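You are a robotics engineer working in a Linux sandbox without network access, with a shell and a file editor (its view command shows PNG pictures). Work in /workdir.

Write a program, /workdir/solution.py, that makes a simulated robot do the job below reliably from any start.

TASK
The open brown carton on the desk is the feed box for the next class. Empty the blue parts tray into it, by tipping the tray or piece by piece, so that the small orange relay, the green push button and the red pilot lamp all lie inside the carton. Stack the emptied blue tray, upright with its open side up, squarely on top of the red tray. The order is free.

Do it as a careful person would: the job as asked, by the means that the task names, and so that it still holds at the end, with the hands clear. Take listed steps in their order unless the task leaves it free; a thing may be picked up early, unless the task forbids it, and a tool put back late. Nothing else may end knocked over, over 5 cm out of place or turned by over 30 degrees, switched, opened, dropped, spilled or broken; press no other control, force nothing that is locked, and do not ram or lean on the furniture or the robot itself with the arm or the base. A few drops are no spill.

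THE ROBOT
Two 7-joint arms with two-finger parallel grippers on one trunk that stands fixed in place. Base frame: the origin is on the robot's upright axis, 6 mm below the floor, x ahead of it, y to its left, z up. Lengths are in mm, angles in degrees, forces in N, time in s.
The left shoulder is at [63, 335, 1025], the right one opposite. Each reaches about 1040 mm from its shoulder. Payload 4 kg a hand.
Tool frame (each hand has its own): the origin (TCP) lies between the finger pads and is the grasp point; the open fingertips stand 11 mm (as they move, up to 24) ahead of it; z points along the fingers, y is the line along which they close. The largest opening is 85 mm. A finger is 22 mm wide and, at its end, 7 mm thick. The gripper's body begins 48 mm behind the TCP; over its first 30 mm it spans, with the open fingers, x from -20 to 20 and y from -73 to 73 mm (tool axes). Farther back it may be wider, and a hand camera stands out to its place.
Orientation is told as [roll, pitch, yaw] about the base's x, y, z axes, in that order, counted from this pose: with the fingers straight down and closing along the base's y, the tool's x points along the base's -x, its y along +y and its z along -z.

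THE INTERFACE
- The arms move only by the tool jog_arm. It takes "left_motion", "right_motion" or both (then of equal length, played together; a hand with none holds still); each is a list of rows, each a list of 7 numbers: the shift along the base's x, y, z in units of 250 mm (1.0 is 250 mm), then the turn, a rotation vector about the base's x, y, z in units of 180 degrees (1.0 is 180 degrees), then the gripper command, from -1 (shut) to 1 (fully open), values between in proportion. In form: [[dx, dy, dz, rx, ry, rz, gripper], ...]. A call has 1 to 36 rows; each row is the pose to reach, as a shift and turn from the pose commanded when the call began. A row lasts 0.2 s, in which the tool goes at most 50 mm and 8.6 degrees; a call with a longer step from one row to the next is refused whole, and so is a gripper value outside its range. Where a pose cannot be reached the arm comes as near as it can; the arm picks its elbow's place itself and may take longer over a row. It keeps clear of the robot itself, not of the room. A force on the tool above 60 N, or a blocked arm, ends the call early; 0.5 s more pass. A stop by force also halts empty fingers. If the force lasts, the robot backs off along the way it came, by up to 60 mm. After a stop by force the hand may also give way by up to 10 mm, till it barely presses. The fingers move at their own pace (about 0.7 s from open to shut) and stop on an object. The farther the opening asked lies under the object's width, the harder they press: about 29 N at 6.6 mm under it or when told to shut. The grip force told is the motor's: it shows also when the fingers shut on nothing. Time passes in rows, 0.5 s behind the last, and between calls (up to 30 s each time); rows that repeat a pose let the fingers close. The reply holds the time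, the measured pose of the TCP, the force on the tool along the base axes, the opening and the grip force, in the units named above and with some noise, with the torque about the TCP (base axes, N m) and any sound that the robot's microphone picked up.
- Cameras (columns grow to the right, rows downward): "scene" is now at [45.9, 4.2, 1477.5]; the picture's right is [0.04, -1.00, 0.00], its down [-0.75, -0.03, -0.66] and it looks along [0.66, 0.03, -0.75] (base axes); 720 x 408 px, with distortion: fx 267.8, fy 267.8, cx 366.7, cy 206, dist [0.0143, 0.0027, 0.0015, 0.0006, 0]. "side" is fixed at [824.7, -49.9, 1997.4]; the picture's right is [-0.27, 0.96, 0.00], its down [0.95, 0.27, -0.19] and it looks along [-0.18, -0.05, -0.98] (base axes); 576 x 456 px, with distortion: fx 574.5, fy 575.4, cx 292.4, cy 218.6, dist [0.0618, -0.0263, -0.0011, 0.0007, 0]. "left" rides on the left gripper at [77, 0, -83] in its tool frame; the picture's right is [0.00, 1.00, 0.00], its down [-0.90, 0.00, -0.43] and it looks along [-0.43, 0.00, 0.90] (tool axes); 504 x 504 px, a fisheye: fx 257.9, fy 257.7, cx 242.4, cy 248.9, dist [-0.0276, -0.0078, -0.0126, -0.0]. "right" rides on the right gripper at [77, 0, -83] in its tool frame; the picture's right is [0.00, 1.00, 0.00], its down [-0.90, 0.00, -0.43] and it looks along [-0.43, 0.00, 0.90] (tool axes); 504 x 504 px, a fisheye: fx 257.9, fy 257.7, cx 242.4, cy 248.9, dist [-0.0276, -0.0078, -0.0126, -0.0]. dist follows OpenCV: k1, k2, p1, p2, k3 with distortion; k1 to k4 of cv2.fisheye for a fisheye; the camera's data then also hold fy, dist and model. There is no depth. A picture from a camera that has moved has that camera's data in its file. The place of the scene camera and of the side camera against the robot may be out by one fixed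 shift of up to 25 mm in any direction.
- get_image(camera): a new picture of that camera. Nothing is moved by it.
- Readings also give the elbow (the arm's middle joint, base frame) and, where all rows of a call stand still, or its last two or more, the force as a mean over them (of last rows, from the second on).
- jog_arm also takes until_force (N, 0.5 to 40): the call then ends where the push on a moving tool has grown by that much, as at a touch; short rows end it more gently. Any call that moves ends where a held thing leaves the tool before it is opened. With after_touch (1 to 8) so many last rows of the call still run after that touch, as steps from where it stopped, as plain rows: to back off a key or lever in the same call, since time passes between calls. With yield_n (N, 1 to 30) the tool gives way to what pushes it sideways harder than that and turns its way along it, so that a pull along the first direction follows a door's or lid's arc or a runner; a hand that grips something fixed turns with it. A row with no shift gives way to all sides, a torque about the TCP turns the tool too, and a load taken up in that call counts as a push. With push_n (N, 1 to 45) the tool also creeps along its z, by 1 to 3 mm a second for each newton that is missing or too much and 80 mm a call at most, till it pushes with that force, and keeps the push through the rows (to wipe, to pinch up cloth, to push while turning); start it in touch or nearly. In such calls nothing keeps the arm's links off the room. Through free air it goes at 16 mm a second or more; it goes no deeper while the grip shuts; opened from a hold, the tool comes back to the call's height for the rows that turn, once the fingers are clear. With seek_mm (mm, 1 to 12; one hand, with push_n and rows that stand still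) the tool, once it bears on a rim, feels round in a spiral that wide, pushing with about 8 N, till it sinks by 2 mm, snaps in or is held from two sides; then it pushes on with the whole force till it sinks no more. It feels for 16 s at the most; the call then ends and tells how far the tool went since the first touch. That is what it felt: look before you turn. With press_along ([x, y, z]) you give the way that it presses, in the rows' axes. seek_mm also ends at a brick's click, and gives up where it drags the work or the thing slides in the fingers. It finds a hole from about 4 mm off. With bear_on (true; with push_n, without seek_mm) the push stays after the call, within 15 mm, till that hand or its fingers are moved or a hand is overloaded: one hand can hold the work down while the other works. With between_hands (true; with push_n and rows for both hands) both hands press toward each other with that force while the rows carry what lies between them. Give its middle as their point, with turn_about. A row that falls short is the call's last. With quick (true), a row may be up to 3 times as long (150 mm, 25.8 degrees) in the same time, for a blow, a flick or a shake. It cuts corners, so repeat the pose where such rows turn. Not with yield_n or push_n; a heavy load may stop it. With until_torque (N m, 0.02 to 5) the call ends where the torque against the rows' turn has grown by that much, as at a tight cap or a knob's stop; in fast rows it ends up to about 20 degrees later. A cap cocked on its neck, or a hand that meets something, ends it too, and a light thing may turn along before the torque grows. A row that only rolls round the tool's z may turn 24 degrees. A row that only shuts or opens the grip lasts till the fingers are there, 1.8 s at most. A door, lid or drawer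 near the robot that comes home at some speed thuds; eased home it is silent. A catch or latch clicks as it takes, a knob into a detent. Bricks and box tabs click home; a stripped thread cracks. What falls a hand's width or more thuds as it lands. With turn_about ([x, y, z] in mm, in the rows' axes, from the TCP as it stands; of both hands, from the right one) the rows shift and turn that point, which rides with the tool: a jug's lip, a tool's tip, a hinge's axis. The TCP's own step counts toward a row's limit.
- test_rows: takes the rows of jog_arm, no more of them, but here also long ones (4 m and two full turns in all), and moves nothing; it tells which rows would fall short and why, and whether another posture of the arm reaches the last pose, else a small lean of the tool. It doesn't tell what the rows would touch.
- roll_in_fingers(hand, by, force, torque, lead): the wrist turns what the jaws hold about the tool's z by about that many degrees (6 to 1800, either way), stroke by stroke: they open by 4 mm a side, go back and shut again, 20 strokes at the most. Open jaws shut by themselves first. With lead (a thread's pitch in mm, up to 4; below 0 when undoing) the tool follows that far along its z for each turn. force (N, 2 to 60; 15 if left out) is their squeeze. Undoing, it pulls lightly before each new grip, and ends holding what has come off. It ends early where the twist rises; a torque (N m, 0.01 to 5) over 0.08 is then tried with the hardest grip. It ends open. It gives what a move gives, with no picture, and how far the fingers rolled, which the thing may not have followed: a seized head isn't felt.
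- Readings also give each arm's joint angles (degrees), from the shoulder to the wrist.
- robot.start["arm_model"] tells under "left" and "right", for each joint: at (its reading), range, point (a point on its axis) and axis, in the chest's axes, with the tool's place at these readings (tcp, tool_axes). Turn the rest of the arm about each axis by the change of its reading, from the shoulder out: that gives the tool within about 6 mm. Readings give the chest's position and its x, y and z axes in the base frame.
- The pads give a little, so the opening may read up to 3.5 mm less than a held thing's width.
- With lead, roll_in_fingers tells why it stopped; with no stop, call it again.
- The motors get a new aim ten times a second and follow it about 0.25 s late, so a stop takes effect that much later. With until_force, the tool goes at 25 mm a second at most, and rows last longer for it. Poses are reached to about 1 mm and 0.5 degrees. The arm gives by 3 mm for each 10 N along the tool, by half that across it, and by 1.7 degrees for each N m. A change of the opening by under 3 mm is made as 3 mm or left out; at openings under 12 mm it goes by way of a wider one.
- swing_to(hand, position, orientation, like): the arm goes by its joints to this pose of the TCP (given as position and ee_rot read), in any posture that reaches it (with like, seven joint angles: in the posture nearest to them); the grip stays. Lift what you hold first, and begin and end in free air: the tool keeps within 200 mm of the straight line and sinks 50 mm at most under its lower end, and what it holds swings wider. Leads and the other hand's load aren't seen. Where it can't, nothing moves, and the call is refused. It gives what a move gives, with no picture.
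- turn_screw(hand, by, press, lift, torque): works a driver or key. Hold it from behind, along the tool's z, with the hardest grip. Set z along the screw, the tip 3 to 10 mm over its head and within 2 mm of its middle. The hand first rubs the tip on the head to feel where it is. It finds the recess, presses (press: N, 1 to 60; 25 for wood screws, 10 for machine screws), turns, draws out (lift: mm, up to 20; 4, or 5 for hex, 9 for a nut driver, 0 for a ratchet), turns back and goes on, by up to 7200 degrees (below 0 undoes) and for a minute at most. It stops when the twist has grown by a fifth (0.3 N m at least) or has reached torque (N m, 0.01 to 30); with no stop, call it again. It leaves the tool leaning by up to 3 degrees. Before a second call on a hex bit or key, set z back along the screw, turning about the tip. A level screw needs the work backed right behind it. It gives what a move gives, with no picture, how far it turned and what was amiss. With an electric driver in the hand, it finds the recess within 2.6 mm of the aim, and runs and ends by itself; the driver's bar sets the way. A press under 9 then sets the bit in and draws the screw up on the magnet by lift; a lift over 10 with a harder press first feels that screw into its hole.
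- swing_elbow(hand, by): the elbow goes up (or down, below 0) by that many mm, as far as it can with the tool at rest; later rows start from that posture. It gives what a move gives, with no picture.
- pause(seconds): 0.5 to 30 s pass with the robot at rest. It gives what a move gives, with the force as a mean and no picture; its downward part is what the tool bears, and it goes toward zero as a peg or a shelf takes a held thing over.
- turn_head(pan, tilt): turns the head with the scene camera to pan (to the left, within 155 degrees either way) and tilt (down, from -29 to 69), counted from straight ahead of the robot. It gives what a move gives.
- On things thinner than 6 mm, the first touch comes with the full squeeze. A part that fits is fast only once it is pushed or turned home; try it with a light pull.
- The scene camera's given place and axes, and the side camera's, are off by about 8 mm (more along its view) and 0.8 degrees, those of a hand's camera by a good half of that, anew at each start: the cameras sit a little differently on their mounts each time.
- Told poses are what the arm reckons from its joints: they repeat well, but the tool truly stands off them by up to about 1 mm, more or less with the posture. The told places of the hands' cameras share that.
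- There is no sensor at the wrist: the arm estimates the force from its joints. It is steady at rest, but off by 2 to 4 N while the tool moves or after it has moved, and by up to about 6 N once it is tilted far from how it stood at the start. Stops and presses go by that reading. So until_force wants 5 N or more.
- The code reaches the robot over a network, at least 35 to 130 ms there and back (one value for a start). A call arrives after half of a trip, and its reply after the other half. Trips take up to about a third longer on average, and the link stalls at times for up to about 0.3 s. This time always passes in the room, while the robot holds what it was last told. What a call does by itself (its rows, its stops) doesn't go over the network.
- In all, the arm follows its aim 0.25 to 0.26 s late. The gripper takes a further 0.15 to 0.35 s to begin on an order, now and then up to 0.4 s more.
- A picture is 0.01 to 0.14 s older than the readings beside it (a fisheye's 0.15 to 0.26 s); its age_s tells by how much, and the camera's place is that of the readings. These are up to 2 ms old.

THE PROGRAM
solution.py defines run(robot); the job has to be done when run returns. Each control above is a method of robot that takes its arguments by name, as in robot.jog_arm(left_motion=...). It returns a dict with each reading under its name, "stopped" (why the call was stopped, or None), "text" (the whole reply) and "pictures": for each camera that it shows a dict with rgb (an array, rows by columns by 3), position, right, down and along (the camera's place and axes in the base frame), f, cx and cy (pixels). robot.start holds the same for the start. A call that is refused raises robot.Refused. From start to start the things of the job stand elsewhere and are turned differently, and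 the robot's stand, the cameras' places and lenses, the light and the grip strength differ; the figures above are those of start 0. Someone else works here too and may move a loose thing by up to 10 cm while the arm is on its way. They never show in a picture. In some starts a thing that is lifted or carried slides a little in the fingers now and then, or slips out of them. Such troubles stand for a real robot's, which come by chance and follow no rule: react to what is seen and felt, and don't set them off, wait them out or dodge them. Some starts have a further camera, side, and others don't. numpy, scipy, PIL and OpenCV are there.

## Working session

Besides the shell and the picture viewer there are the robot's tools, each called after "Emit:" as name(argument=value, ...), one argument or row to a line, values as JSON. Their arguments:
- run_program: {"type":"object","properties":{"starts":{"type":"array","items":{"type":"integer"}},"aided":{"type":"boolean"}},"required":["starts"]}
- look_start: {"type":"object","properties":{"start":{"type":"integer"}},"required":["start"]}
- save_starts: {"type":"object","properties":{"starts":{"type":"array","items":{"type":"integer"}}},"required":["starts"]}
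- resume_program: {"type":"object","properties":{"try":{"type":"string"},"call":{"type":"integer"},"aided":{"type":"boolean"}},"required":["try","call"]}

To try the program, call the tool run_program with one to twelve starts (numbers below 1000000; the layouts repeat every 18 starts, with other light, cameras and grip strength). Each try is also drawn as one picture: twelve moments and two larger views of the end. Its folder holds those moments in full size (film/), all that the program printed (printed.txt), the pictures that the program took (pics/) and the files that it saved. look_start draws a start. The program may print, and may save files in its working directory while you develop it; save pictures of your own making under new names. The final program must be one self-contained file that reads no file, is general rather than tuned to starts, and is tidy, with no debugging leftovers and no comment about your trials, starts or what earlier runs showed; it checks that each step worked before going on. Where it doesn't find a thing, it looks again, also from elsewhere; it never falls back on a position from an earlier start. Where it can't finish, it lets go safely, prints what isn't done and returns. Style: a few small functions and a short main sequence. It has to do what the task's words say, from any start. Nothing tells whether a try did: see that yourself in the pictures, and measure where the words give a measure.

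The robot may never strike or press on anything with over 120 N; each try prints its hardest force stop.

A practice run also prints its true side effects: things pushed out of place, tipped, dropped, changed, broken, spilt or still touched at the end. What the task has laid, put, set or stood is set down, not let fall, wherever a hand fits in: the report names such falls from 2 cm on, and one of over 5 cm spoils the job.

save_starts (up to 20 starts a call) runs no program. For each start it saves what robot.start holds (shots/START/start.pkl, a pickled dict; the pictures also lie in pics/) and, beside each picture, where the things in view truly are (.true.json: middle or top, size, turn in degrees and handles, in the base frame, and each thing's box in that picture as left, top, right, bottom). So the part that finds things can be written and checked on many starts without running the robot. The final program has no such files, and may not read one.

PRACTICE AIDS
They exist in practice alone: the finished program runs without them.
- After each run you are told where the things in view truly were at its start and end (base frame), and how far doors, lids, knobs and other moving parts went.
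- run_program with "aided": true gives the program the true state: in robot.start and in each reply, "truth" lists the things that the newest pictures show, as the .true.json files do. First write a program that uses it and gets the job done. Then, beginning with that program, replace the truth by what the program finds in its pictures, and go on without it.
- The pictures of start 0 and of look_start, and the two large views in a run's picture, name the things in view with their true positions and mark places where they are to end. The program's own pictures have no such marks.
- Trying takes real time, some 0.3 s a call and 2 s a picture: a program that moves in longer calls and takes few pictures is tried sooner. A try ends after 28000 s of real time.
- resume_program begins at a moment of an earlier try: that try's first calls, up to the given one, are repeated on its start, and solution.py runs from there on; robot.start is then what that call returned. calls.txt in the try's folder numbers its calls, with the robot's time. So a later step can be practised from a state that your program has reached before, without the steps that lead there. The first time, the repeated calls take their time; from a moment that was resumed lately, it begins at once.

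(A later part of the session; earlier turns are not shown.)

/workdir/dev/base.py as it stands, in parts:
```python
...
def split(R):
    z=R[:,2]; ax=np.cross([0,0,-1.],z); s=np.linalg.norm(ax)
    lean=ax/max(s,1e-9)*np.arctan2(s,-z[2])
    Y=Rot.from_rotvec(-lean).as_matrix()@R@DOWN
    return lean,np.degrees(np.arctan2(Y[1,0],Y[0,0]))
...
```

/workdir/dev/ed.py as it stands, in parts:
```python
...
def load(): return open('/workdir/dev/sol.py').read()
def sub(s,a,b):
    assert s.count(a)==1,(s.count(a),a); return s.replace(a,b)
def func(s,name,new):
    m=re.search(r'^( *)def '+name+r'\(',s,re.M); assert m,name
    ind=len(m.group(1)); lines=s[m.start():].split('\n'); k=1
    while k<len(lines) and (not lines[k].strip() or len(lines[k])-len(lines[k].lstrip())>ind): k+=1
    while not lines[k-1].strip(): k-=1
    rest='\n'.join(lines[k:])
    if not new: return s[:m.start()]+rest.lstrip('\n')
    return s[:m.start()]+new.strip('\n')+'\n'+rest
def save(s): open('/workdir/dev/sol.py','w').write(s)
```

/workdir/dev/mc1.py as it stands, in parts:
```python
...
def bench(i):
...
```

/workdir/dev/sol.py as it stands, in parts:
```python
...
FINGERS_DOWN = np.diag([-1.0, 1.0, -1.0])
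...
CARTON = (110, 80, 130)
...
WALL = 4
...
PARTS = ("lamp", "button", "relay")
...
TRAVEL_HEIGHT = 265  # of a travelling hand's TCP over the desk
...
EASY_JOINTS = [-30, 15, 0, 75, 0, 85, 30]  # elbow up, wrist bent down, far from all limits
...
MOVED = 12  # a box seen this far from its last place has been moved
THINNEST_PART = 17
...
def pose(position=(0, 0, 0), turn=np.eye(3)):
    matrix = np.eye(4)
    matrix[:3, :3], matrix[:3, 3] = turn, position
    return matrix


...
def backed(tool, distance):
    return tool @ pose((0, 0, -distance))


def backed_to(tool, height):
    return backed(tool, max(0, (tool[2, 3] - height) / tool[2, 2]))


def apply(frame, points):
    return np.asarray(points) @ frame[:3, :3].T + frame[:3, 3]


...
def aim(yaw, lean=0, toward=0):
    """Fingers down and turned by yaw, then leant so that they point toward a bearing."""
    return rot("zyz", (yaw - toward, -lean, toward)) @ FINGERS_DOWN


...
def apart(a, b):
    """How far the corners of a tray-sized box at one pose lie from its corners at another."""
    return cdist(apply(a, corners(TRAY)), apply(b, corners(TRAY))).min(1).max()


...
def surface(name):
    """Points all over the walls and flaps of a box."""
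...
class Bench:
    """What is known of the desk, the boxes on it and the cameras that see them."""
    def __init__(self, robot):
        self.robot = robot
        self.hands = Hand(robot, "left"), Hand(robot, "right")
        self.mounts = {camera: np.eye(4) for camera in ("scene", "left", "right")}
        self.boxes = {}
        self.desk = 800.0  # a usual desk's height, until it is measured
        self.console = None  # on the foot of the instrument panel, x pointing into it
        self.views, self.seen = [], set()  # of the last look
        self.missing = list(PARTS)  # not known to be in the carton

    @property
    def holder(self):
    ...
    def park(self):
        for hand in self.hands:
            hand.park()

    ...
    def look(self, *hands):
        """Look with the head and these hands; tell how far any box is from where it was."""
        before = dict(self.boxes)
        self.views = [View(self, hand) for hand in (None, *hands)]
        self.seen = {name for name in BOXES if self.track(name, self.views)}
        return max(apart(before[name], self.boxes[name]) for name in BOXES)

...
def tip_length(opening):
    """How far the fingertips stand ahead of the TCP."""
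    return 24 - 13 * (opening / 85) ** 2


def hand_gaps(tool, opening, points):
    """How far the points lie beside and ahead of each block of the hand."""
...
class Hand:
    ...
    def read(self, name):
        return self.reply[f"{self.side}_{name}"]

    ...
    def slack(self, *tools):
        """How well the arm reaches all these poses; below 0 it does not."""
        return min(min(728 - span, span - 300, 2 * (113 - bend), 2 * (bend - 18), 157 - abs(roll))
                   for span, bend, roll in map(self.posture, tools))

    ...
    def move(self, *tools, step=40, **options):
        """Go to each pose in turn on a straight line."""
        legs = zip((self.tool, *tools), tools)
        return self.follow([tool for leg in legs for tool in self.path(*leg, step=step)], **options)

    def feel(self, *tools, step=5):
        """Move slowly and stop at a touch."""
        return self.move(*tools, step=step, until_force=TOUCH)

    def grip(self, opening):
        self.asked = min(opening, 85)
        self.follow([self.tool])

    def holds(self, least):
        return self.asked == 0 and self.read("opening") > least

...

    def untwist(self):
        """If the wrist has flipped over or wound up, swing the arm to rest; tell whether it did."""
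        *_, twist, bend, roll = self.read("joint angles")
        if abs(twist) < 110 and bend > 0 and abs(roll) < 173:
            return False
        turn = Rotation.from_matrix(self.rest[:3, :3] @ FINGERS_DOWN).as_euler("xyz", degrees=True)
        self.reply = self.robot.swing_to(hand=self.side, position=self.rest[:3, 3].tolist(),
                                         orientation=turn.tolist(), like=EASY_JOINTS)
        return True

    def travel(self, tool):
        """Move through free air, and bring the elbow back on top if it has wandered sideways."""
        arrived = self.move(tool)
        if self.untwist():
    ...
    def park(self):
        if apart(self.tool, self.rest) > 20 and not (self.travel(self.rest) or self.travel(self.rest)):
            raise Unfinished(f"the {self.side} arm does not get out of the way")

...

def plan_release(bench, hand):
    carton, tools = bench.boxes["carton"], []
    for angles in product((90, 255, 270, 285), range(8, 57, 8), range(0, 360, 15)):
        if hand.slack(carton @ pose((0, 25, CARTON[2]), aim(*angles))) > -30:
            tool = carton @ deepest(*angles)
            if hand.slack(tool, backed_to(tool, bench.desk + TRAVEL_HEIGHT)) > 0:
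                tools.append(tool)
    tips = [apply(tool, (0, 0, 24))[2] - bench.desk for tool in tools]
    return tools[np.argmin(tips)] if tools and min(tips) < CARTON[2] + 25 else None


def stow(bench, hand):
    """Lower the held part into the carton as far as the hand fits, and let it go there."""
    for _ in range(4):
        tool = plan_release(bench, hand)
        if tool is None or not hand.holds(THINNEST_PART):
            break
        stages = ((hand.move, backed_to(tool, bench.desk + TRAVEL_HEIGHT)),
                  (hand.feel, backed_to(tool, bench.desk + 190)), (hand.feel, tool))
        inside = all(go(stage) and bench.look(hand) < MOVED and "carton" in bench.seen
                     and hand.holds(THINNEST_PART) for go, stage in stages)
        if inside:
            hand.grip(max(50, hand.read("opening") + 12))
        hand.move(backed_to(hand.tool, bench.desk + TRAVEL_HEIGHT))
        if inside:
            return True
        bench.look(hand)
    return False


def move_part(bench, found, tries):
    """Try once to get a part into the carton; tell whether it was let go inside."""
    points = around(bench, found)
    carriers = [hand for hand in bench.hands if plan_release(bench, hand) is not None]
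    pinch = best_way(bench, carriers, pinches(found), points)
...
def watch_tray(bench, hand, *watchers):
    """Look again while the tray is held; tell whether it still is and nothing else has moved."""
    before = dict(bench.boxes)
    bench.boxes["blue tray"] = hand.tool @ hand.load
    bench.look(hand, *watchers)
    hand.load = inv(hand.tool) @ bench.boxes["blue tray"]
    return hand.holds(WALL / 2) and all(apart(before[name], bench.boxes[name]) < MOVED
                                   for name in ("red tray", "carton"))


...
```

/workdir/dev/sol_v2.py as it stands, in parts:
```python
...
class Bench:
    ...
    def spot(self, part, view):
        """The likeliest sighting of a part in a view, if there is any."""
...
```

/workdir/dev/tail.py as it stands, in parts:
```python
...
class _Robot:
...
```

View /workdir/pics/e1.png

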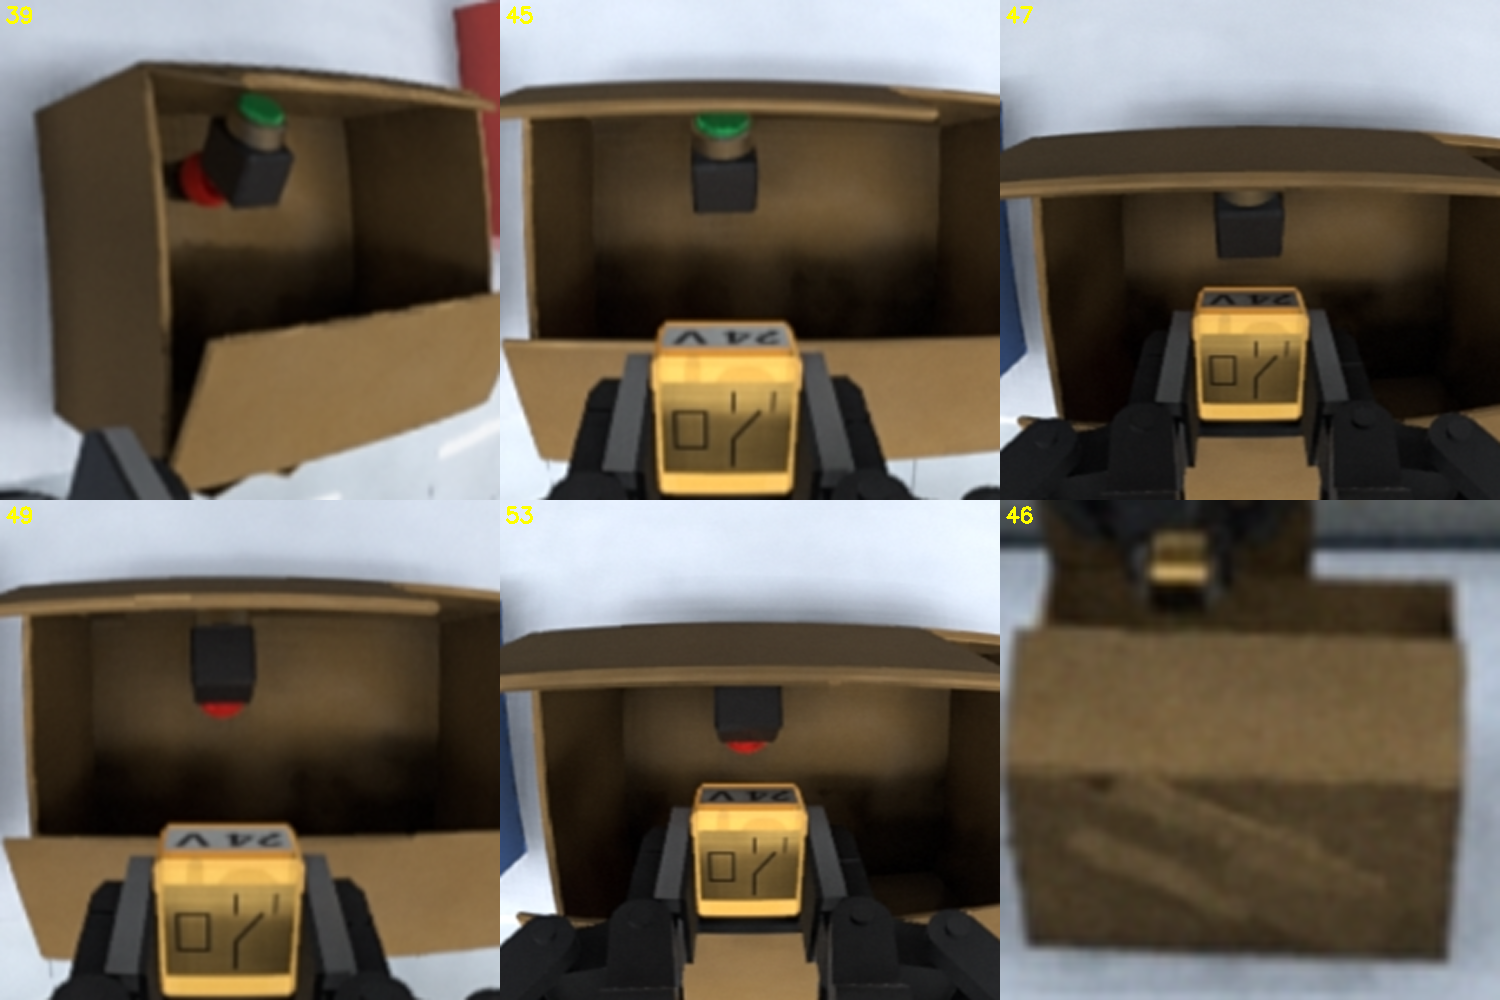

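```bash
cd /workdir/dev; cp sol.py sol_v5.py; cat ed.py; python - <<'E'
import pickle,glob,numpy as np
for f in sorted(glob.glob('/workdir/shots/*/start.pkl'),key=lambda f:int(f.split('/')[3]))[:60]:
    s=pickle.load(open(f,'rb')); print(f.split('/')[3],np.round(s['left_joint angles']),np.round(s['right_joint angles']))
for side in('left','right'):
    m=s['arm_model'][side]; print(m if not isinstance(m,dict) else {k:([j['range'] for j in v] if k=='joints' else '') for k,v in m.items()})
E
python - <<'E'
import re,glob,numpy as np
Q=[]
for f in sorted(glob.glob('/workdir/runs/01[4-9]_*/log.txt')):
    q=np.array([eval(m) for m in re.findall(r' q (\[[^\]]*\])',open(f).read())])
    if len(q) and (abs(q[:,2]).max()>70 or abs(q[:,4]).max()>80): print(f.split('/')[3],q.min(0),q.max(0))
E
```

```text
import re
def load(): return open('/workdir/dev/sol.py').read()
def sub(s,a,b):
    assert s.count(a)==1,(s.count(a),a); return s.replace(a,b)
def func(s,name,new):
    m=re.search(r'^( *)def '+name+r'\(',s,re.M); assert m,name
    ind=len(m.group(1)); lines=s[m.start():].split('\n'); k=1
    while k<len(lines) and (not lines[k].strip() or len(lines[k])-len(lines[k].lstrip())>ind): k+=1
    while not lines[k-1].strip(): k-=1
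    rest='\n'.join(lines[k:])
    if not new: return s[:m.start()]+rest.lstrip('\n')
    return s[:m.start()]+new.strip('\n')+'\n'+rest
def save(s): open('/workdir/dev/sol.py','w').write(s)
0 [ 33.   8.  -2.  62.   0. 110. 146.] [ 29.   3.  -2.  75.   0. 102. 149.]
1 [ 31.   6.  -3.  73.   0. 102. 146.] [ 35.  10.  -2.  68.   0. 102. 143.]
2 [ 52.  -8.  24.  79.   3. 108. 153.] [ 46.  24.   3.  39.  -1. 117. 136.]
3 [ 33.  14. -10.  62.   2. 104. 139.] [ 45.  -2.  17.  80.   1. 102. 152.]
4 [ 28.  -2.   0.  82.   0. 100. 153.] [ 35.  10.  -2.  68.   0. 102. 142.]
5 [ 43.  -4.  16.  79.   1. 104. 153.] [ 37.  11.  -2.  68.   0. 101. 142.]
6 [ 57.  -9.  28.  79.   4. 108. 152.] [ 41.  13.   2.  62.  -0. 104. 141.]
7 [ 35.  -1.   8.  75.   0. 106. 153.] [ 33.  27.  -5.  42.   2. 111. 144.]
8 [ 33.   2.   3.  74.  -0. 104. 150.] [ 39.  14.  -2.  64.   0. 102. 139.]
9 [ 28.  -0.  -1.  80.   0. 100. 152.] [ 40.  13.   0.  65.   0. 102. 140.]
10 [ 21.   6. -14.  72.   2. 102. 145.] [ 27.   6.  -7.  67.   1. 107. 146.]
11 [ 28.  -2.   1.  80.   0. 102. 153.] [ 36.  29.  -1.  40.   0. 112. 144.]
12 [ 33.   5.   0.  73.  -0. 102. 148.] [ 32.   4.  -0.  74.  -0. 102. 148.]
13 [ 29.   0.   1.  77.   0. 103. 152.] [ 36.  10.  -2.  65.   0. 104. 143.]
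14 [ 32.   3.   1.  76.   0. 102. 149.] [ 33.   6.   1.  66.  -0. 109. 148.]
15 [ 34.   4.   3.  69.  -0. 107. 149.] [ 29.   8.  -8.  70.   1. 102. 144.]
16 [ 38.  -3.  11.  73.   0. 110. 154.] [ 34.   8.  -2.  70.   0. 102. 144.]
17 [ 61.  -3.  33.  75.   2. 108. 152.] [ 41.  13.   2.  64.  -0. 103. 141.]
18 [ 30.  -0.   3.  73.   0. 107. 152.] [ 32.   3.   1.  75.   0. 101. 149.]
19 [ 28.   2.  -2.  76.   0. 101. 149.] [ 25.   7. -10.  65.   1. 108. 145.]
20 [ -65.   31. -117.   83.   29.  110.  134.] [ 38.  13.  -2.  66.   0. 102. 140.]
21 [ 37.  15.  -6.  61.   2. 104. 138.] [105. -13.  76.  79.  13. 103. 155.]
22 [ 32.  -0.   3.  78.   0. 103. 152.] [ 32.   4.  -0.  73.   0. 103. 148.]
23 [ 31.   1.   2.  71.   0. 107. 151.] [ 39.  12.   0.  64.   0. 103. 141.]
24 [ 33.  -4.   7.  82.   0. 102. 154.] [ 44.  21.   1.  44.  -0. 115. 136.]
25 [ 90. -11.  51.  74.   9. 113. 144.] [ 37.  12.  -1.  67.   0. 102. 141.]
26 [ 46.  -2.  18.  80.   1. 102. 152.] [ 35.  10.  -2.  67.   0. 103. 143.]
27 [ 28.   1.  -0.  71.   0. 108. 152.] [ 40.  15.  -2.  61.   0. 104. 139.]
28 [ 33.   5.   1.  72.  -0. 103. 147.] [ 33.   7.  -2.  70.   0. 103. 145.]
29 [  3.   4. -12.  77.   1. 100. 166.] [ 36.  11.  -2.  68.   0. 101. 141.]
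30 [ 24.  10. -16.  70.   3. 100. 140.] [ 27.   7.  -7.  67.   1. 106. 146.]
31 [ 22.   5. -10.  66.   1. 110. 148.] [ 34.   6.   0.  71.  -0. 103. 146.]
32 [ 29.   8.  -8.  69.   1. 102. 143.] [ 35.  -0.   7.  79.   0. 102. 152.]
33 [ 29.   4.  -4.  76.   0. 100. 147.] [ 32.   7.  -4.  72.   0. 100. 144.]
34 [ 42.  -4.  16.  75.   1. 109. 154.] [ 32.   6.  -3.  71.   0. 102. 146.]
35 [ 53.  -6.  26.  73.   3. 112. 153.] [ 40.  14.  -1.  64.   0. 102. 140.]
{'at': '', 'range': '', 'point': '', 'axis': '', 'slides': '', 'tcp': '', 'tool_axes': ''}
{'at': '', 'range': '', 'point': '', 'axis': '', 'slides': '', 'tcp': '', 'tool_axes': ''}
014_start11 [ -11   -8  -15   24  -97   10 -125] [ 64  56  41 126  24 108 116]
014_start16 [ -21   -2   -2   15 -104    8 -130] [ 70  64  51 120  30 104 134]
014_start17 [-107  -64  -42   15  -85   23 -175] [ 90  65  83 118   7 118 138]
014_start2 [  -9   -6    0   36  -97   12 -134] [ 67  55  46 124  34 104 121]
015_start17 [ -32    7  -29   14  -31   18 -105] [ 86  68  77 108  18 113 122]
016_start19 [ -24  -10  -15   13  -88  -12 -176] [ 64  65 126 121  23 113 139]
016_start21 [ -31  -57  -12   12  -34   23 -115] [174  73 169 116  37 107  98]
016_start35 [ -52    9  -57   12 -176 -112 -176] [ 61  70  62 110  28 114 137]
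019_start114 [ -55  -16  -51   24  -45   23 -134] [ 64  56  90 128  44 102 117]
019_start146 [ -29  -78   -7   22  -34   25 -138] [176  27 173 124  74 118 123]
```

```bash
cd /workdir/dev; python - <<'E'
from lib import *
import time
def deep(yaw,lean,toward,x):
    margin, tools = 10, []
    for y in range(10, 51, 4):
        tool = pose((x, y, CARTON[2]), aim(yaw, lean, toward))
        beside, ahead = hand_gaps(tool, 50, surface("carton"))
        tools.append(backed(tool, margin - ahead[beside < margin].min(initial=90)))
    return min(tools, key=lambda tool: tool[2, 3])
for x in range(-60,76,15):
    best=[]
    for a in product((90,255,270,285),range(8,41,8),range(0,360,15)):
        t=deep(*a,x); best.append((round(apply(t,(0,0,24))[2]),a,apply(t,(0,0,10))[:2].round().tolist()))
    print(x,sorted(best)[:4])
E
```

```text
-60 [(100, (90, 8, 90), [-60.0, 24.0]), (100, (270, 8, 90), [-60.0, 24.0]), (100, (270, 8, 270), [-60.0, 12.0]), (102, (90, 8, 75), [-59.0, 24.0])]
-45 [(87, (270, 16, 150), [-52.0, 30.0]), (89, (270, 8, 180), [-49.0, 18.0]), (89, (270, 16, 165), [-53.0, 24.0]), (90, (270, 8, 165), [-49.0, 19.0])]
-30 [(73, (270, 8, 90), [-30.0, 28.0]), (74, (270, 8, 75), [-28.0, 28.0]), (74, (270, 8, 105), [-32.0, 28.0]), (79, (270, 8, 120), [-33.0, 26.0])]
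-15 [(73, (270, 8, 90), [-15.0, 28.0]), (74, (270, 8, 75), [-13.0, 28.0]), (74, (270, 8, 105), [-17.0, 28.0]), (74, (270, 8, 120), [-18.0, 27.0])]
0 [(73, (270, 8, 90), [0.0, 28.0]), (74, (270, 8, 60), [3.0, 27.0]), (74, (270, 8, 75), [2.0, 28.0]), (74, (270, 8, 105), [-2.0, 28.0])]
15 [(73, (270, 8, 90), [15.0, 28.0]), (74, (270, 8, 60), [18.0, 27.0]), (74, (270, 8, 75), [17.0, 28.0]), (74, (270, 8, 105), [13.0, 28.0])]
30 [(73, (270, 8, 90), [30.0, 28.0]), (74, (270, 8, 60), [33.0, 27.0]), (74, (270, 8, 75), [32.0, 28.0]), (74, (270, 8, 105), [28.0, 28.0])]
45 [(87, (270, 16, 30), [52.0, 30.0]), (87, (285, 16, 45), [51.0, 44.0]), (88, (270, 16, 15), [53.0, 24.0]), (89, (270, 8, 0), [49.0, 18.0])]
60 [(100, (90, 8, 90), [60.0, 24.0]), (100, (90, 8, 270), [60.0, 12.0]), (100, (270, 8, 90), [60.0, 24.0]), (100, (270, 8, 270), [60.0, 12.0])]
75 [(122, (270, 32, 0), [72.0, 18.0]), (122, (270, 40, 0), [73.0, 18.0]), (122, (285, 32, 0), [72.0, 30.0]), (123, (90, 32, 0), [72.0, 18.0])]
```

```bash
cd /workdir/dev; python - <<'E'
from ed import *
s=load()
s=func(s,'deepest','''
def deepest(x, yaw, lean, toward):
    """In the carton's frame, the lowest pose to which a hand so turned gets between the flaps."""
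    margin, tools = 10, []
    for y in range(10, 51, 4):
        tool = pose((x, y, CARTON[2]), aim(yaw, lean, toward))
        beside, ahead = hand_gaps(tool, 50, surface("carton"))
        tools.append(backed(tool, margin - ahead[beside < margin].min(initial=90)))
    return min(tools, key=lambda tool: tool[2, 3])


def tip_in_carton(bench, tool):
    return apply(inv(bench.boxes["carton"]) @ tool, (0, 0, tip_length(0)))
''')
s=func(s,'plan_release','''
def plan_release(bench, hand):
    """A pose deep in the carton that the hand reaches, beside earlier ones so that no pile forms."""
    def height(tool):
        tip = tip_in_carton(bench, tool)
        return tip[2] + 30 * sum(abs(tip[0] - spot[0]) < 30 for spot in bench.spots)

    carton, tools = bench.boxes["carton"], []
    for x, *angles in product((-35, 0, 35, 60), (90, 255, 270, 285), range(8, 57, 8), range(0, 360, 15)):
        if hand.slack(carton @ pose((x, 25, CARTON[2]), aim(*angles))) > -30:
            tool = carton @ deepest(x, *angles)
            if (tip_in_carton(bench, tool)[2] < CARTON[2] + 25
                    and hand.slack(tool, backed_to(tool, bench.desk + TRAVEL_HEIGHT)) > 0):
                tools.append(tool)
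    return min(tools, key=height, default=None)
''')
s=func(s,'stow','''
def stow(bench, hand):
    """Lower the held part into the carton as far as it goes, and let it go there."""
    def lower(tool):
        return hand.feel(tool) or tip_in_carton(bench, hand.tool)[2] < CARTON[2] - 15

    for _ in range(4):
        tool = plan_release(bench, hand)
        if tool is None or not hand.holds(THINNEST_PART):
            break
        stages = ((hand.travel, backed_to(tool, bench.desk + TRAVEL_HEIGHT)),
                  (hand.feel, backed_to(tool, bench.desk + 190)), (lower, tool))
        inside = all(go(stage) and bench.look(hand) < MOVED and "carton" in bench.seen
                     and hand.holds(THINNEST_PART) for go, stage in stages)
        bench.spots.append(tip_in_carton(bench, tool))
        if inside:
            hand.grip(max(50, hand.read("opening") + 12))
        hand.move(backed_to(hand.tool, bench.desk + TRAVEL_HEIGHT))
        if inside:
            return True
        bench.look(hand)
    return False
''')
s=sub(s,'''        self.missing = list(PARTS)  # not known to be in the carton
''','''        self.missing = list(PARTS)  # not known to be in the carton
        self.spots = []  # in the carton, to which parts have been lowered
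''')
s=func(s,'untwist','''
    def untwist(self):
        """If a joint has flipped over or wound up, swing the arm to rest; tell whether it did."""
        turn, _, swivel, _, twist, bend, roll = self.read("joint angles")
        if abs(turn) < 130 and abs(swivel) < 100 and abs(twist) < 110 and bend > 0 and abs(roll) < 173:
            return False
        self.move(self.rest)
        angles = Rotation.from_matrix(self.rest[:3, :3] @ FINGERS_DOWN).as_euler("xyz", degrees=True)
        with suppress(self.robot.Refused):
            self.reply = self.robot.swing_to(hand=self.side, position=self.rest[:3, 3].tolist(),
                                             orientation=angles.tolist(), like=EASY_JOINTS)
        return True
''')
s=sub(s,'''    return hand.holds(WALL / 2) and all(apart(before[name], bench.boxes[name]) < MOVED
                                   for name in ("red tray", "carton"))''','''    moved = max(apart(before[name], bench.boxes[name]) for name in ("red tray", "carton"))
    return hand.holds(WALL / 2) and moved < MOVED''')
save(s)
E
cat > t_swing.py <<'E'

def run(robot):
    robot=_Robot(robot); bench=Bench(robot)
    print(robot.start['left_joint angles'],robot.start['right_joint angles'],robot.start['arm_model']['left']['range'])
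    bench.park()
    for hand in bench.hands:
        print(hand.side,'parked',hand.read('joint angles'))
        angles = Rotation.from_matrix(hand.rest[:3, :3] @ FINGERS_DOWN).as_euler("xyz", degrees=True)
        for like in ([140,-18,165,74,3,82,26],[-30,15,0,75,-170,-85,-150]):
            try:
                hand.reply=robot.swing_to(hand=hand.side,position=hand.rest[:3,3].tolist(),orientation=angles.tolist(),like=like)
                print(' forced',hand.read('joint angles'),hand.reply['clock'])
            except robot.Refused as e: print(' refused',e)
            print(' untwist',hand.untwist(),hand.read('joint angles'),hand.reply['clock'],hand.read('position'))
E
cat sol.py tail.py t_swing.py > ../solution.py
```

```text
(no output)
```

Emit:
run_program(
  starts=[146],
)

```text
start 146: the program ran to its end; ended at 111 s after 18 calls; force stops 0; side effects: none; picture: runs/020_start146/film.png
truly, at the start (base frame, mm): relay middle [656.0, 266.0, 824.0], turned 5.0 degrees; open carton middle [695.0, 40.0, 907.0], turned -110.0 degrees; spare button middle [648.0, 354.0, 835.0], turned 5.0 degrees; pilot lamp middle [642.0, 424.0, 837.0], turned 5.0 degrees; parts tray middle [648.0, 354.0, 845.0], turned 95.0 degrees; parts tray middle [714.0, -318.0, 845.0], turned -22.0 degrees
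truly, at the end (base frame, mm): relay middle [656.0, 266.0, 824.0], turned 5.0 degrees; open carton middle [695.0, 40.0, 907.0], turned -110.0 degrees; spare button middle [648.0, 354.0, 835.0], turned 5.0 degrees; pilot lamp middle [642.0, 424.0, 837.0], turned 5.0 degrees; parts tray middle [648.0, 354.0, 845.0], turned 95.0 degrees; parts tray middle [714.0, -318.0, 845.0], turned -22.0 degrees; second clamp meter jaw trigger middle [598.0, 606.0, 827.0], turned to -0.0 degrees (shut 0.0, open 28.0); clamp meter second range knob middle [647.0, 635.0, 854.0], turned to 0.0 degrees (shut 0.0, open 150.0); clamp meter middle [645.0, 635.0, 827.0], turned 95.0 degrees; second signal generator waveform knob middle [888.0, 585.0, 1230.0], turned to -0.0 degrees (shut 0.0, open 100.0); second power console emergency stop button middle [827.0, 602.0, 890.0], slid to 0.0 (shut 0.0, open 8.0); second signal generator power switch middle [901.0, 491.0, 1230.0], turned to -7.0 degrees (shut -7.0, open 7.0); second power console stop button middle [858.0, 539.0, 890.0], slid to -0.0 (shut 0.0, open 3.0)
truly, parts that move: second clamp meter jaw trigger turns from 0 (shut) to 28 (open) degrees: -0 at the start, -0 to -0 on the way, -0 at the end; clamp meter second range knob turns from 0 (shut) to 150 (open) degrees: 0 at the start, 0 to 0 on the way, 0 at the end; second signal generator waveform knob turns from 0 (shut) to 100 (open) degrees: -0 at the start, -0 to -0 on the way, -0 at the end; second power console emergency stop button slides from 0 (shut) to 8 (open) mm: 0 at the start, 0 to 0 on the way, 0 at the end; second signal generator power switch turns from -7 (shut) to 7 (open) degrees: -7 at the start, -7 to -7 on the way, -7 at the end; second power console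 stop button slides from 0 (shut) to 3 (open) mm: -0 at the start, -0 to -0 on the way, -0 at the end
[105.0, -18.9, 69.6, 81.6, 18.2, 104.5, 148.3] [38.0, 12.7, -1.6, 64.4, 0.3, 102.9, 140.6] [[-175.0, 175.0], [-126.0, 126.0], [-175.0, 175.0], [2.0, 145.0], [-175.0, 175.0], [-117.0, 117.0], [-175.0, 175.0]]
left parked [-32.0, 16.2, 0.3, 72.6, -5.3, 82.5, 33.0]
 forced [127.7, -17.2, 155.2, 73.2, 2.2, 82.6, 28.9] 31.4
 untwist True [-32.0, 16.0, 0.4, 72.9, -5.4, 82.3, 32.7] 40.6 [479.9, 560.0, 1130.4]
 forced [-53.2, 19.1, -31.7, 71.7, -174.0, -82.7, -156.4] 54.3
 untwist True [-33.4, 16.4, -1.7, 72.4, -4.6, 82.7, 31.9] 70.0 [480.2, 560.1, 1130.0]
right parked [-19.3, 16.5, 18.7, 72.9, -11.2, 83.6, 37.5]
 forced [127.7, -17.0, 155.4, 73.4, 2.0, 82.3, 28.9] 77.3
 untwist True [-32.3, 16.3, -0.1, 72.7, -5.3, 82.5, 32.6] 86.5 [480.1, -560.0, 1129.3]
 forced [-51.9, 18.9, -29.8, 71.7, -174.7, -82.8, -156.1] 97.8
 untwist True [-34.4, 16.4, -3.1, 72.6, -4.4, 82.5, 31.9] 110.8 [479.9, -559.7, 1129.7]
```

```bash
cd /workdir/dev; cat sol.py tail.py > ../solution.py; cat mc2.py; cat mc1.py | head -40; nproc
```

```text
# Monte-Carlo of tray + release planners with displaced boxes
from mc1 import *
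from shapely_free import overlap
res=Counter(); t0=time.time()
for k in range(int(sys.argv[2])):
    b,L=bench(k%18); moved=[]
    if k>=18:
      for name in [['blue tray'],['red tray'],['carton'],['blue tray','red tray']][(k//18)%4]:
        for _ in range(200):
            a=rng.uniform(0,2*np.pi); d=rng.uniform(50,100); T=shifted(b.boxes[name],(d*np.cos(a),d*np.sin(a),0))@pose(turn=rot('z',rng.uniform(-15,15)))
            c=apply(inv(b.console)@T,corners(BOXES[name]))[:,0]
            if c.max()<-10 and c.min()>-400 and not any(overlap(T,BOXES[name],b.boxes[o],BOXES[o]) for o in BOXES if o!=name):
                b.boxes[name]=T; moved.append(name[0]); break
    rel=[h.side[0] for h in b.hands if plan_release(b,h) is not None]
    start=dict(b.boxes)
    try:
        h,g=plan_grip(b,b.hands,wall_grips()); tray=b.boxes['blue tray']
        if max(rate_carry(b,h,g,tray,goal) for goal in stack_poses(b)): r='direct '+h.side
        else:
            b.boxes['blue tray']=tray=handover_pose(b,h,g); h.load=inv(g); h2,g2=plan_grip(b,[b.other(h)],wall_grips(g))
            r=('handover ' if max(rate_carry(b,h2,g2,tray,goal) for goal in stack_poses(b)) else 'STUCK after handover ')+h.side+(" long" if abs(g[1,3])>60 else "")
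    except Unfinished as e: r='FAIL '+str(e)
    res[r]+=1; res['rel '+''.join(rel)]+=1
    if r[0] in 'SF' or 'l' not in rel: print(k%18,moved,r,rel,*[fmt(start[n]) for n in BOXES],flush=True)
print(res,(time.time()-t0)/(k+1))
# Monte-Carlo of the pick planner: random lying parts in the tray
from lib import *
from layouts import layout
import time,json
rng=np.random.default_rng(int(sys.argv[1]) if len(sys.argv)>1 else 0)
CONSOLE={}
def bench(i):
    L=layout(i); b=Bench(Fake()); b.desk=L['blue'][2]
    b.boxes={n:pose((*L[k][:2],b.desk),rot('z',L[k][3])) for n,k in (('blue tray','blue'),('red tray','red'),('carton','carton'))}
    R=pose(b.desk*UP,rot('z',L['blue'][3]-90)); d=None
    for f in glob.glob(f'/workdir/shots/{i}/pics/*.true.json'):
        for t in json.load(open(f))['things']:
            if t['name']=='second power console voltage knob': d=apply(inv(R),t['centre'])[0]+12
    if d is None: d=max(930,max(apply(inv(R)@b.boxes[n],corners(BOXES[n]))[:,0].max() for n in BOXES)+60)
    b.console=R@pose((d,0,0)); return b,L
if __name__=='__main__':
  res=Counter(); t0=time.time()
  for k in range(72):
    b,L=bench(k%18); part,sz=[('lamp',(32,32)),('lamp',(49,31)),('button',(36,30)),('button',(44,34)),('relay',(39,32))][k%5]
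    ang=rng.uniform(0,180); c=apply(pose(turn=rot('z',ang)),corners((sz[0]/2-1,sz[1]/2-1,0))).max(0)[:2]
    if sz==(32,32): c=np.array((15,15))
    lim=np.array((126,86))-c; p=np.clip(rng.uniform(-1.3,1.3,2)*lim,-lim,lim)
    f=Sighting(part,'blue tray',b.desk+4,None,apply(b.boxes['blue tray'],(*p,22)),sz,ang+L['blue'][3])
    pts=b.obstacles(*BOXES); w=best_way(b,[h for h in b.hands if plan_release(b,h) is not None],pinches(f),pts)
    r='pinch' if w else 'press' if best_way(b,b.hands,presses(f),pts) else 'none'
    res[r]+=1
    if r!='pinch': print(k%18,part,sz,round(ang),(lim-abs(p)).round(),r)
  print(res,(time.time()-t0)/72)
2
```

Emit:
run_program(
  starts=[146,117],
)

```text
start 146: the program ran to its end; ended at 346 s after 191 calls; force stops 0; side effects: none; picture: runs/021_start146/film.png
truly, at the start (base frame, mm): relay middle [656.0, 266.0, 824.0], turned 5.0 degrees; open carton middle [695.0, 40.0, 907.0], turned -110.0 degrees; spare button middle [648.0, 354.0, 835.0], turned 5.0 degrees; pilot lamp middle [642.0, 424.0, 837.0], turned 5.0 degrees; parts tray middle [648.0, 354.0, 845.0], turned 95.0 degrees; parts tray middle [714.0, -318.0, 845.0], turned -22.0 degrees
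truly, at the end (base frame, mm): relay middle [753.0, 61.0, 824.0], turned -123.0 degrees; open carton middle [695.0, 40.0, 907.0], turned -110.0 degrees; spare button middle [730.0, -9.0, 835.0], turned 69.0 degrees; pilot lamp middle [742.0, 23.0, 837.0], turned 106.0 degrees; parts tray middle [714.0, -315.0, 915.0], turned -22.0 degrees; parts tray middle [714.0, -318.0, 845.0], turned -22.0 degrees; second clamp meter jaw trigger middle [598.0, 606.0, 827.0], turned to -0.0 degrees (shut 0.0, open 28.0); clamp meter second range knob middle [647.0, 635.0, 854.0], turned to 0.0 degrees (shut 0.0, open 150.0); clamp meter middle [645.0, 635.0, 827.0], turned 95.0 degrees; second signal generator waveform knob middle [888.0, 585.0, 1230.0], turned to -0.0 degrees (shut 0.0, open 100.0); second power console emergency stop button middle [827.0, 602.0, 890.0], slid to 0.0 (shut 0.0, open 8.0); second signal generator power switch middle [901.0, 491.0, 1230.0], turned to -7.0 degrees (shut -7.0, open 7.0); second power console stop button middle [858.0, 539.0, 890.0], slid to -0.0 (shut 0.0, open 3.0)
truly, parts that move: second clamp meter jaw trigger turns from 0 (shut) to 28 (open) degrees: -0 at the start, -0 to -0 on the way, -0 at the end; clamp meter second range knob turns from 0 (shut) to 150 (open) degrees: 0 at the start, 0 to 0 on the way, 0 at the end; second signal generator waveform knob turns from 0 (shut) to 100 (open) degrees: -0 at the start, -0 to -0 on the way, -0 at the end; second power console emergency stop button slides from 0 (shut) to 8 (open) mm: 0 at the start, 0 to 0 on the way, 0 at the end; second signal generator power switch turns from -7 (shut) to 7 (open) degrees: -7 at the start, -7 to -7 on the way, -7 at the end; second power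 console stop button slides from 0 (shut) to 3 (open) mm: -0 at the start, -0 to -0 on the way, -0 at the end; second power console voltage knob turns from 0 (shut) to 228 (open) degrees: -0 at the start, -0 to -0 on the way, -0 at the end; second logic module first input switch turns from -7 (shut) to 7 (open) degrees: -7 at the start, -7 to -7 on the way, -7 at the end
Done: the three parts are in the carton and the blue tray is stacked on the red one

start 117: the program ran to its end; ended at 328 s after 187 calls; force stops 0; side effects: none; picture: runs/021_start117/film.png
truly, at the start (base frame, mm): relay middle [745.0, 195.0, 823.0], turned -4.0 degrees; open carton middle [691.0, -33.0, 906.0], turned -96.0 degrees; spare button middle [751.0, 283.0, 833.0], turned -4.0 degrees; pilot lamp middle [756.0, 353.0, 835.0], turned -4.0 degrees; parts tray middle [751.0, 283.0, 843.0], turned 86.0 degrees; parts tray middle [705.0, -425.0, 843.0], turned -109.0 degrees
truly, at the end (base frame, mm): relay middle [719.0, -82.0, 823.0], turned 74.0 degrees; open carton middle [691.0, -33.0, 906.0], turned -96.0 degrees; spare button middle [751.0, -4.0, 833.0], turned 84.0 degrees; pilot lamp middle [728.0, -50.0, 835.0], turned 120.0 degrees; parts tray middle [706.0, -424.0, 913.0], turned 71.0 degrees; parts tray middle [705.0, -425.0, 843.0], turned -109.0 degrees; second clamp meter jaw trigger middle [740.0, 540.0, 825.0], turned to -0.0 degrees (shut 0.0, open 28.0); clamp meter second range knob middle [793.0, 561.0, 852.0], turned to 0.0 degrees (shut 0.0, open 150.0)
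truly, parts that move: second clamp meter jaw trigger turns from 0 (shut) to 28 (open) degrees: -0 at the start, -0 to -0 on the way, -0 at the end; clamp meter second range knob turns from 0 (shut) to 150 (open) degrees: 0 at the start, 0 to 0 on the way, 0 at the end; second power console voltage knob turns from 0 (shut) to 228 (open) degrees: -0 at the start, -0 to -0 on the way, -0 at the end; second logic module first input switch turns from -7 (shut) to 7 (open) degrees: -7 at the start, -7 to -7 on the way, -7 at the end; second logic module second input switch turns from -7 (shut) to 7 (open) degrees: -7 at the start, -7 to -7 on the way, -7 at the end; second power console start button slides from 0 (shut) to 3 (open) mm: -0 at the start, -0 to -0 on the way, -0 at the end; second signal generator power switch turns from -7 (shut) to 7 (open) degrees: -7 at the start, -7 to -7 on the way, -7 at the end; second logic module gate knob turns from 0 (shut) to 100 (open) degrees: -0 at the start, -0 to -0 on the way, -0 at the end
Done: the three parts are in the carton and the blue tray is stacked on the red one
```

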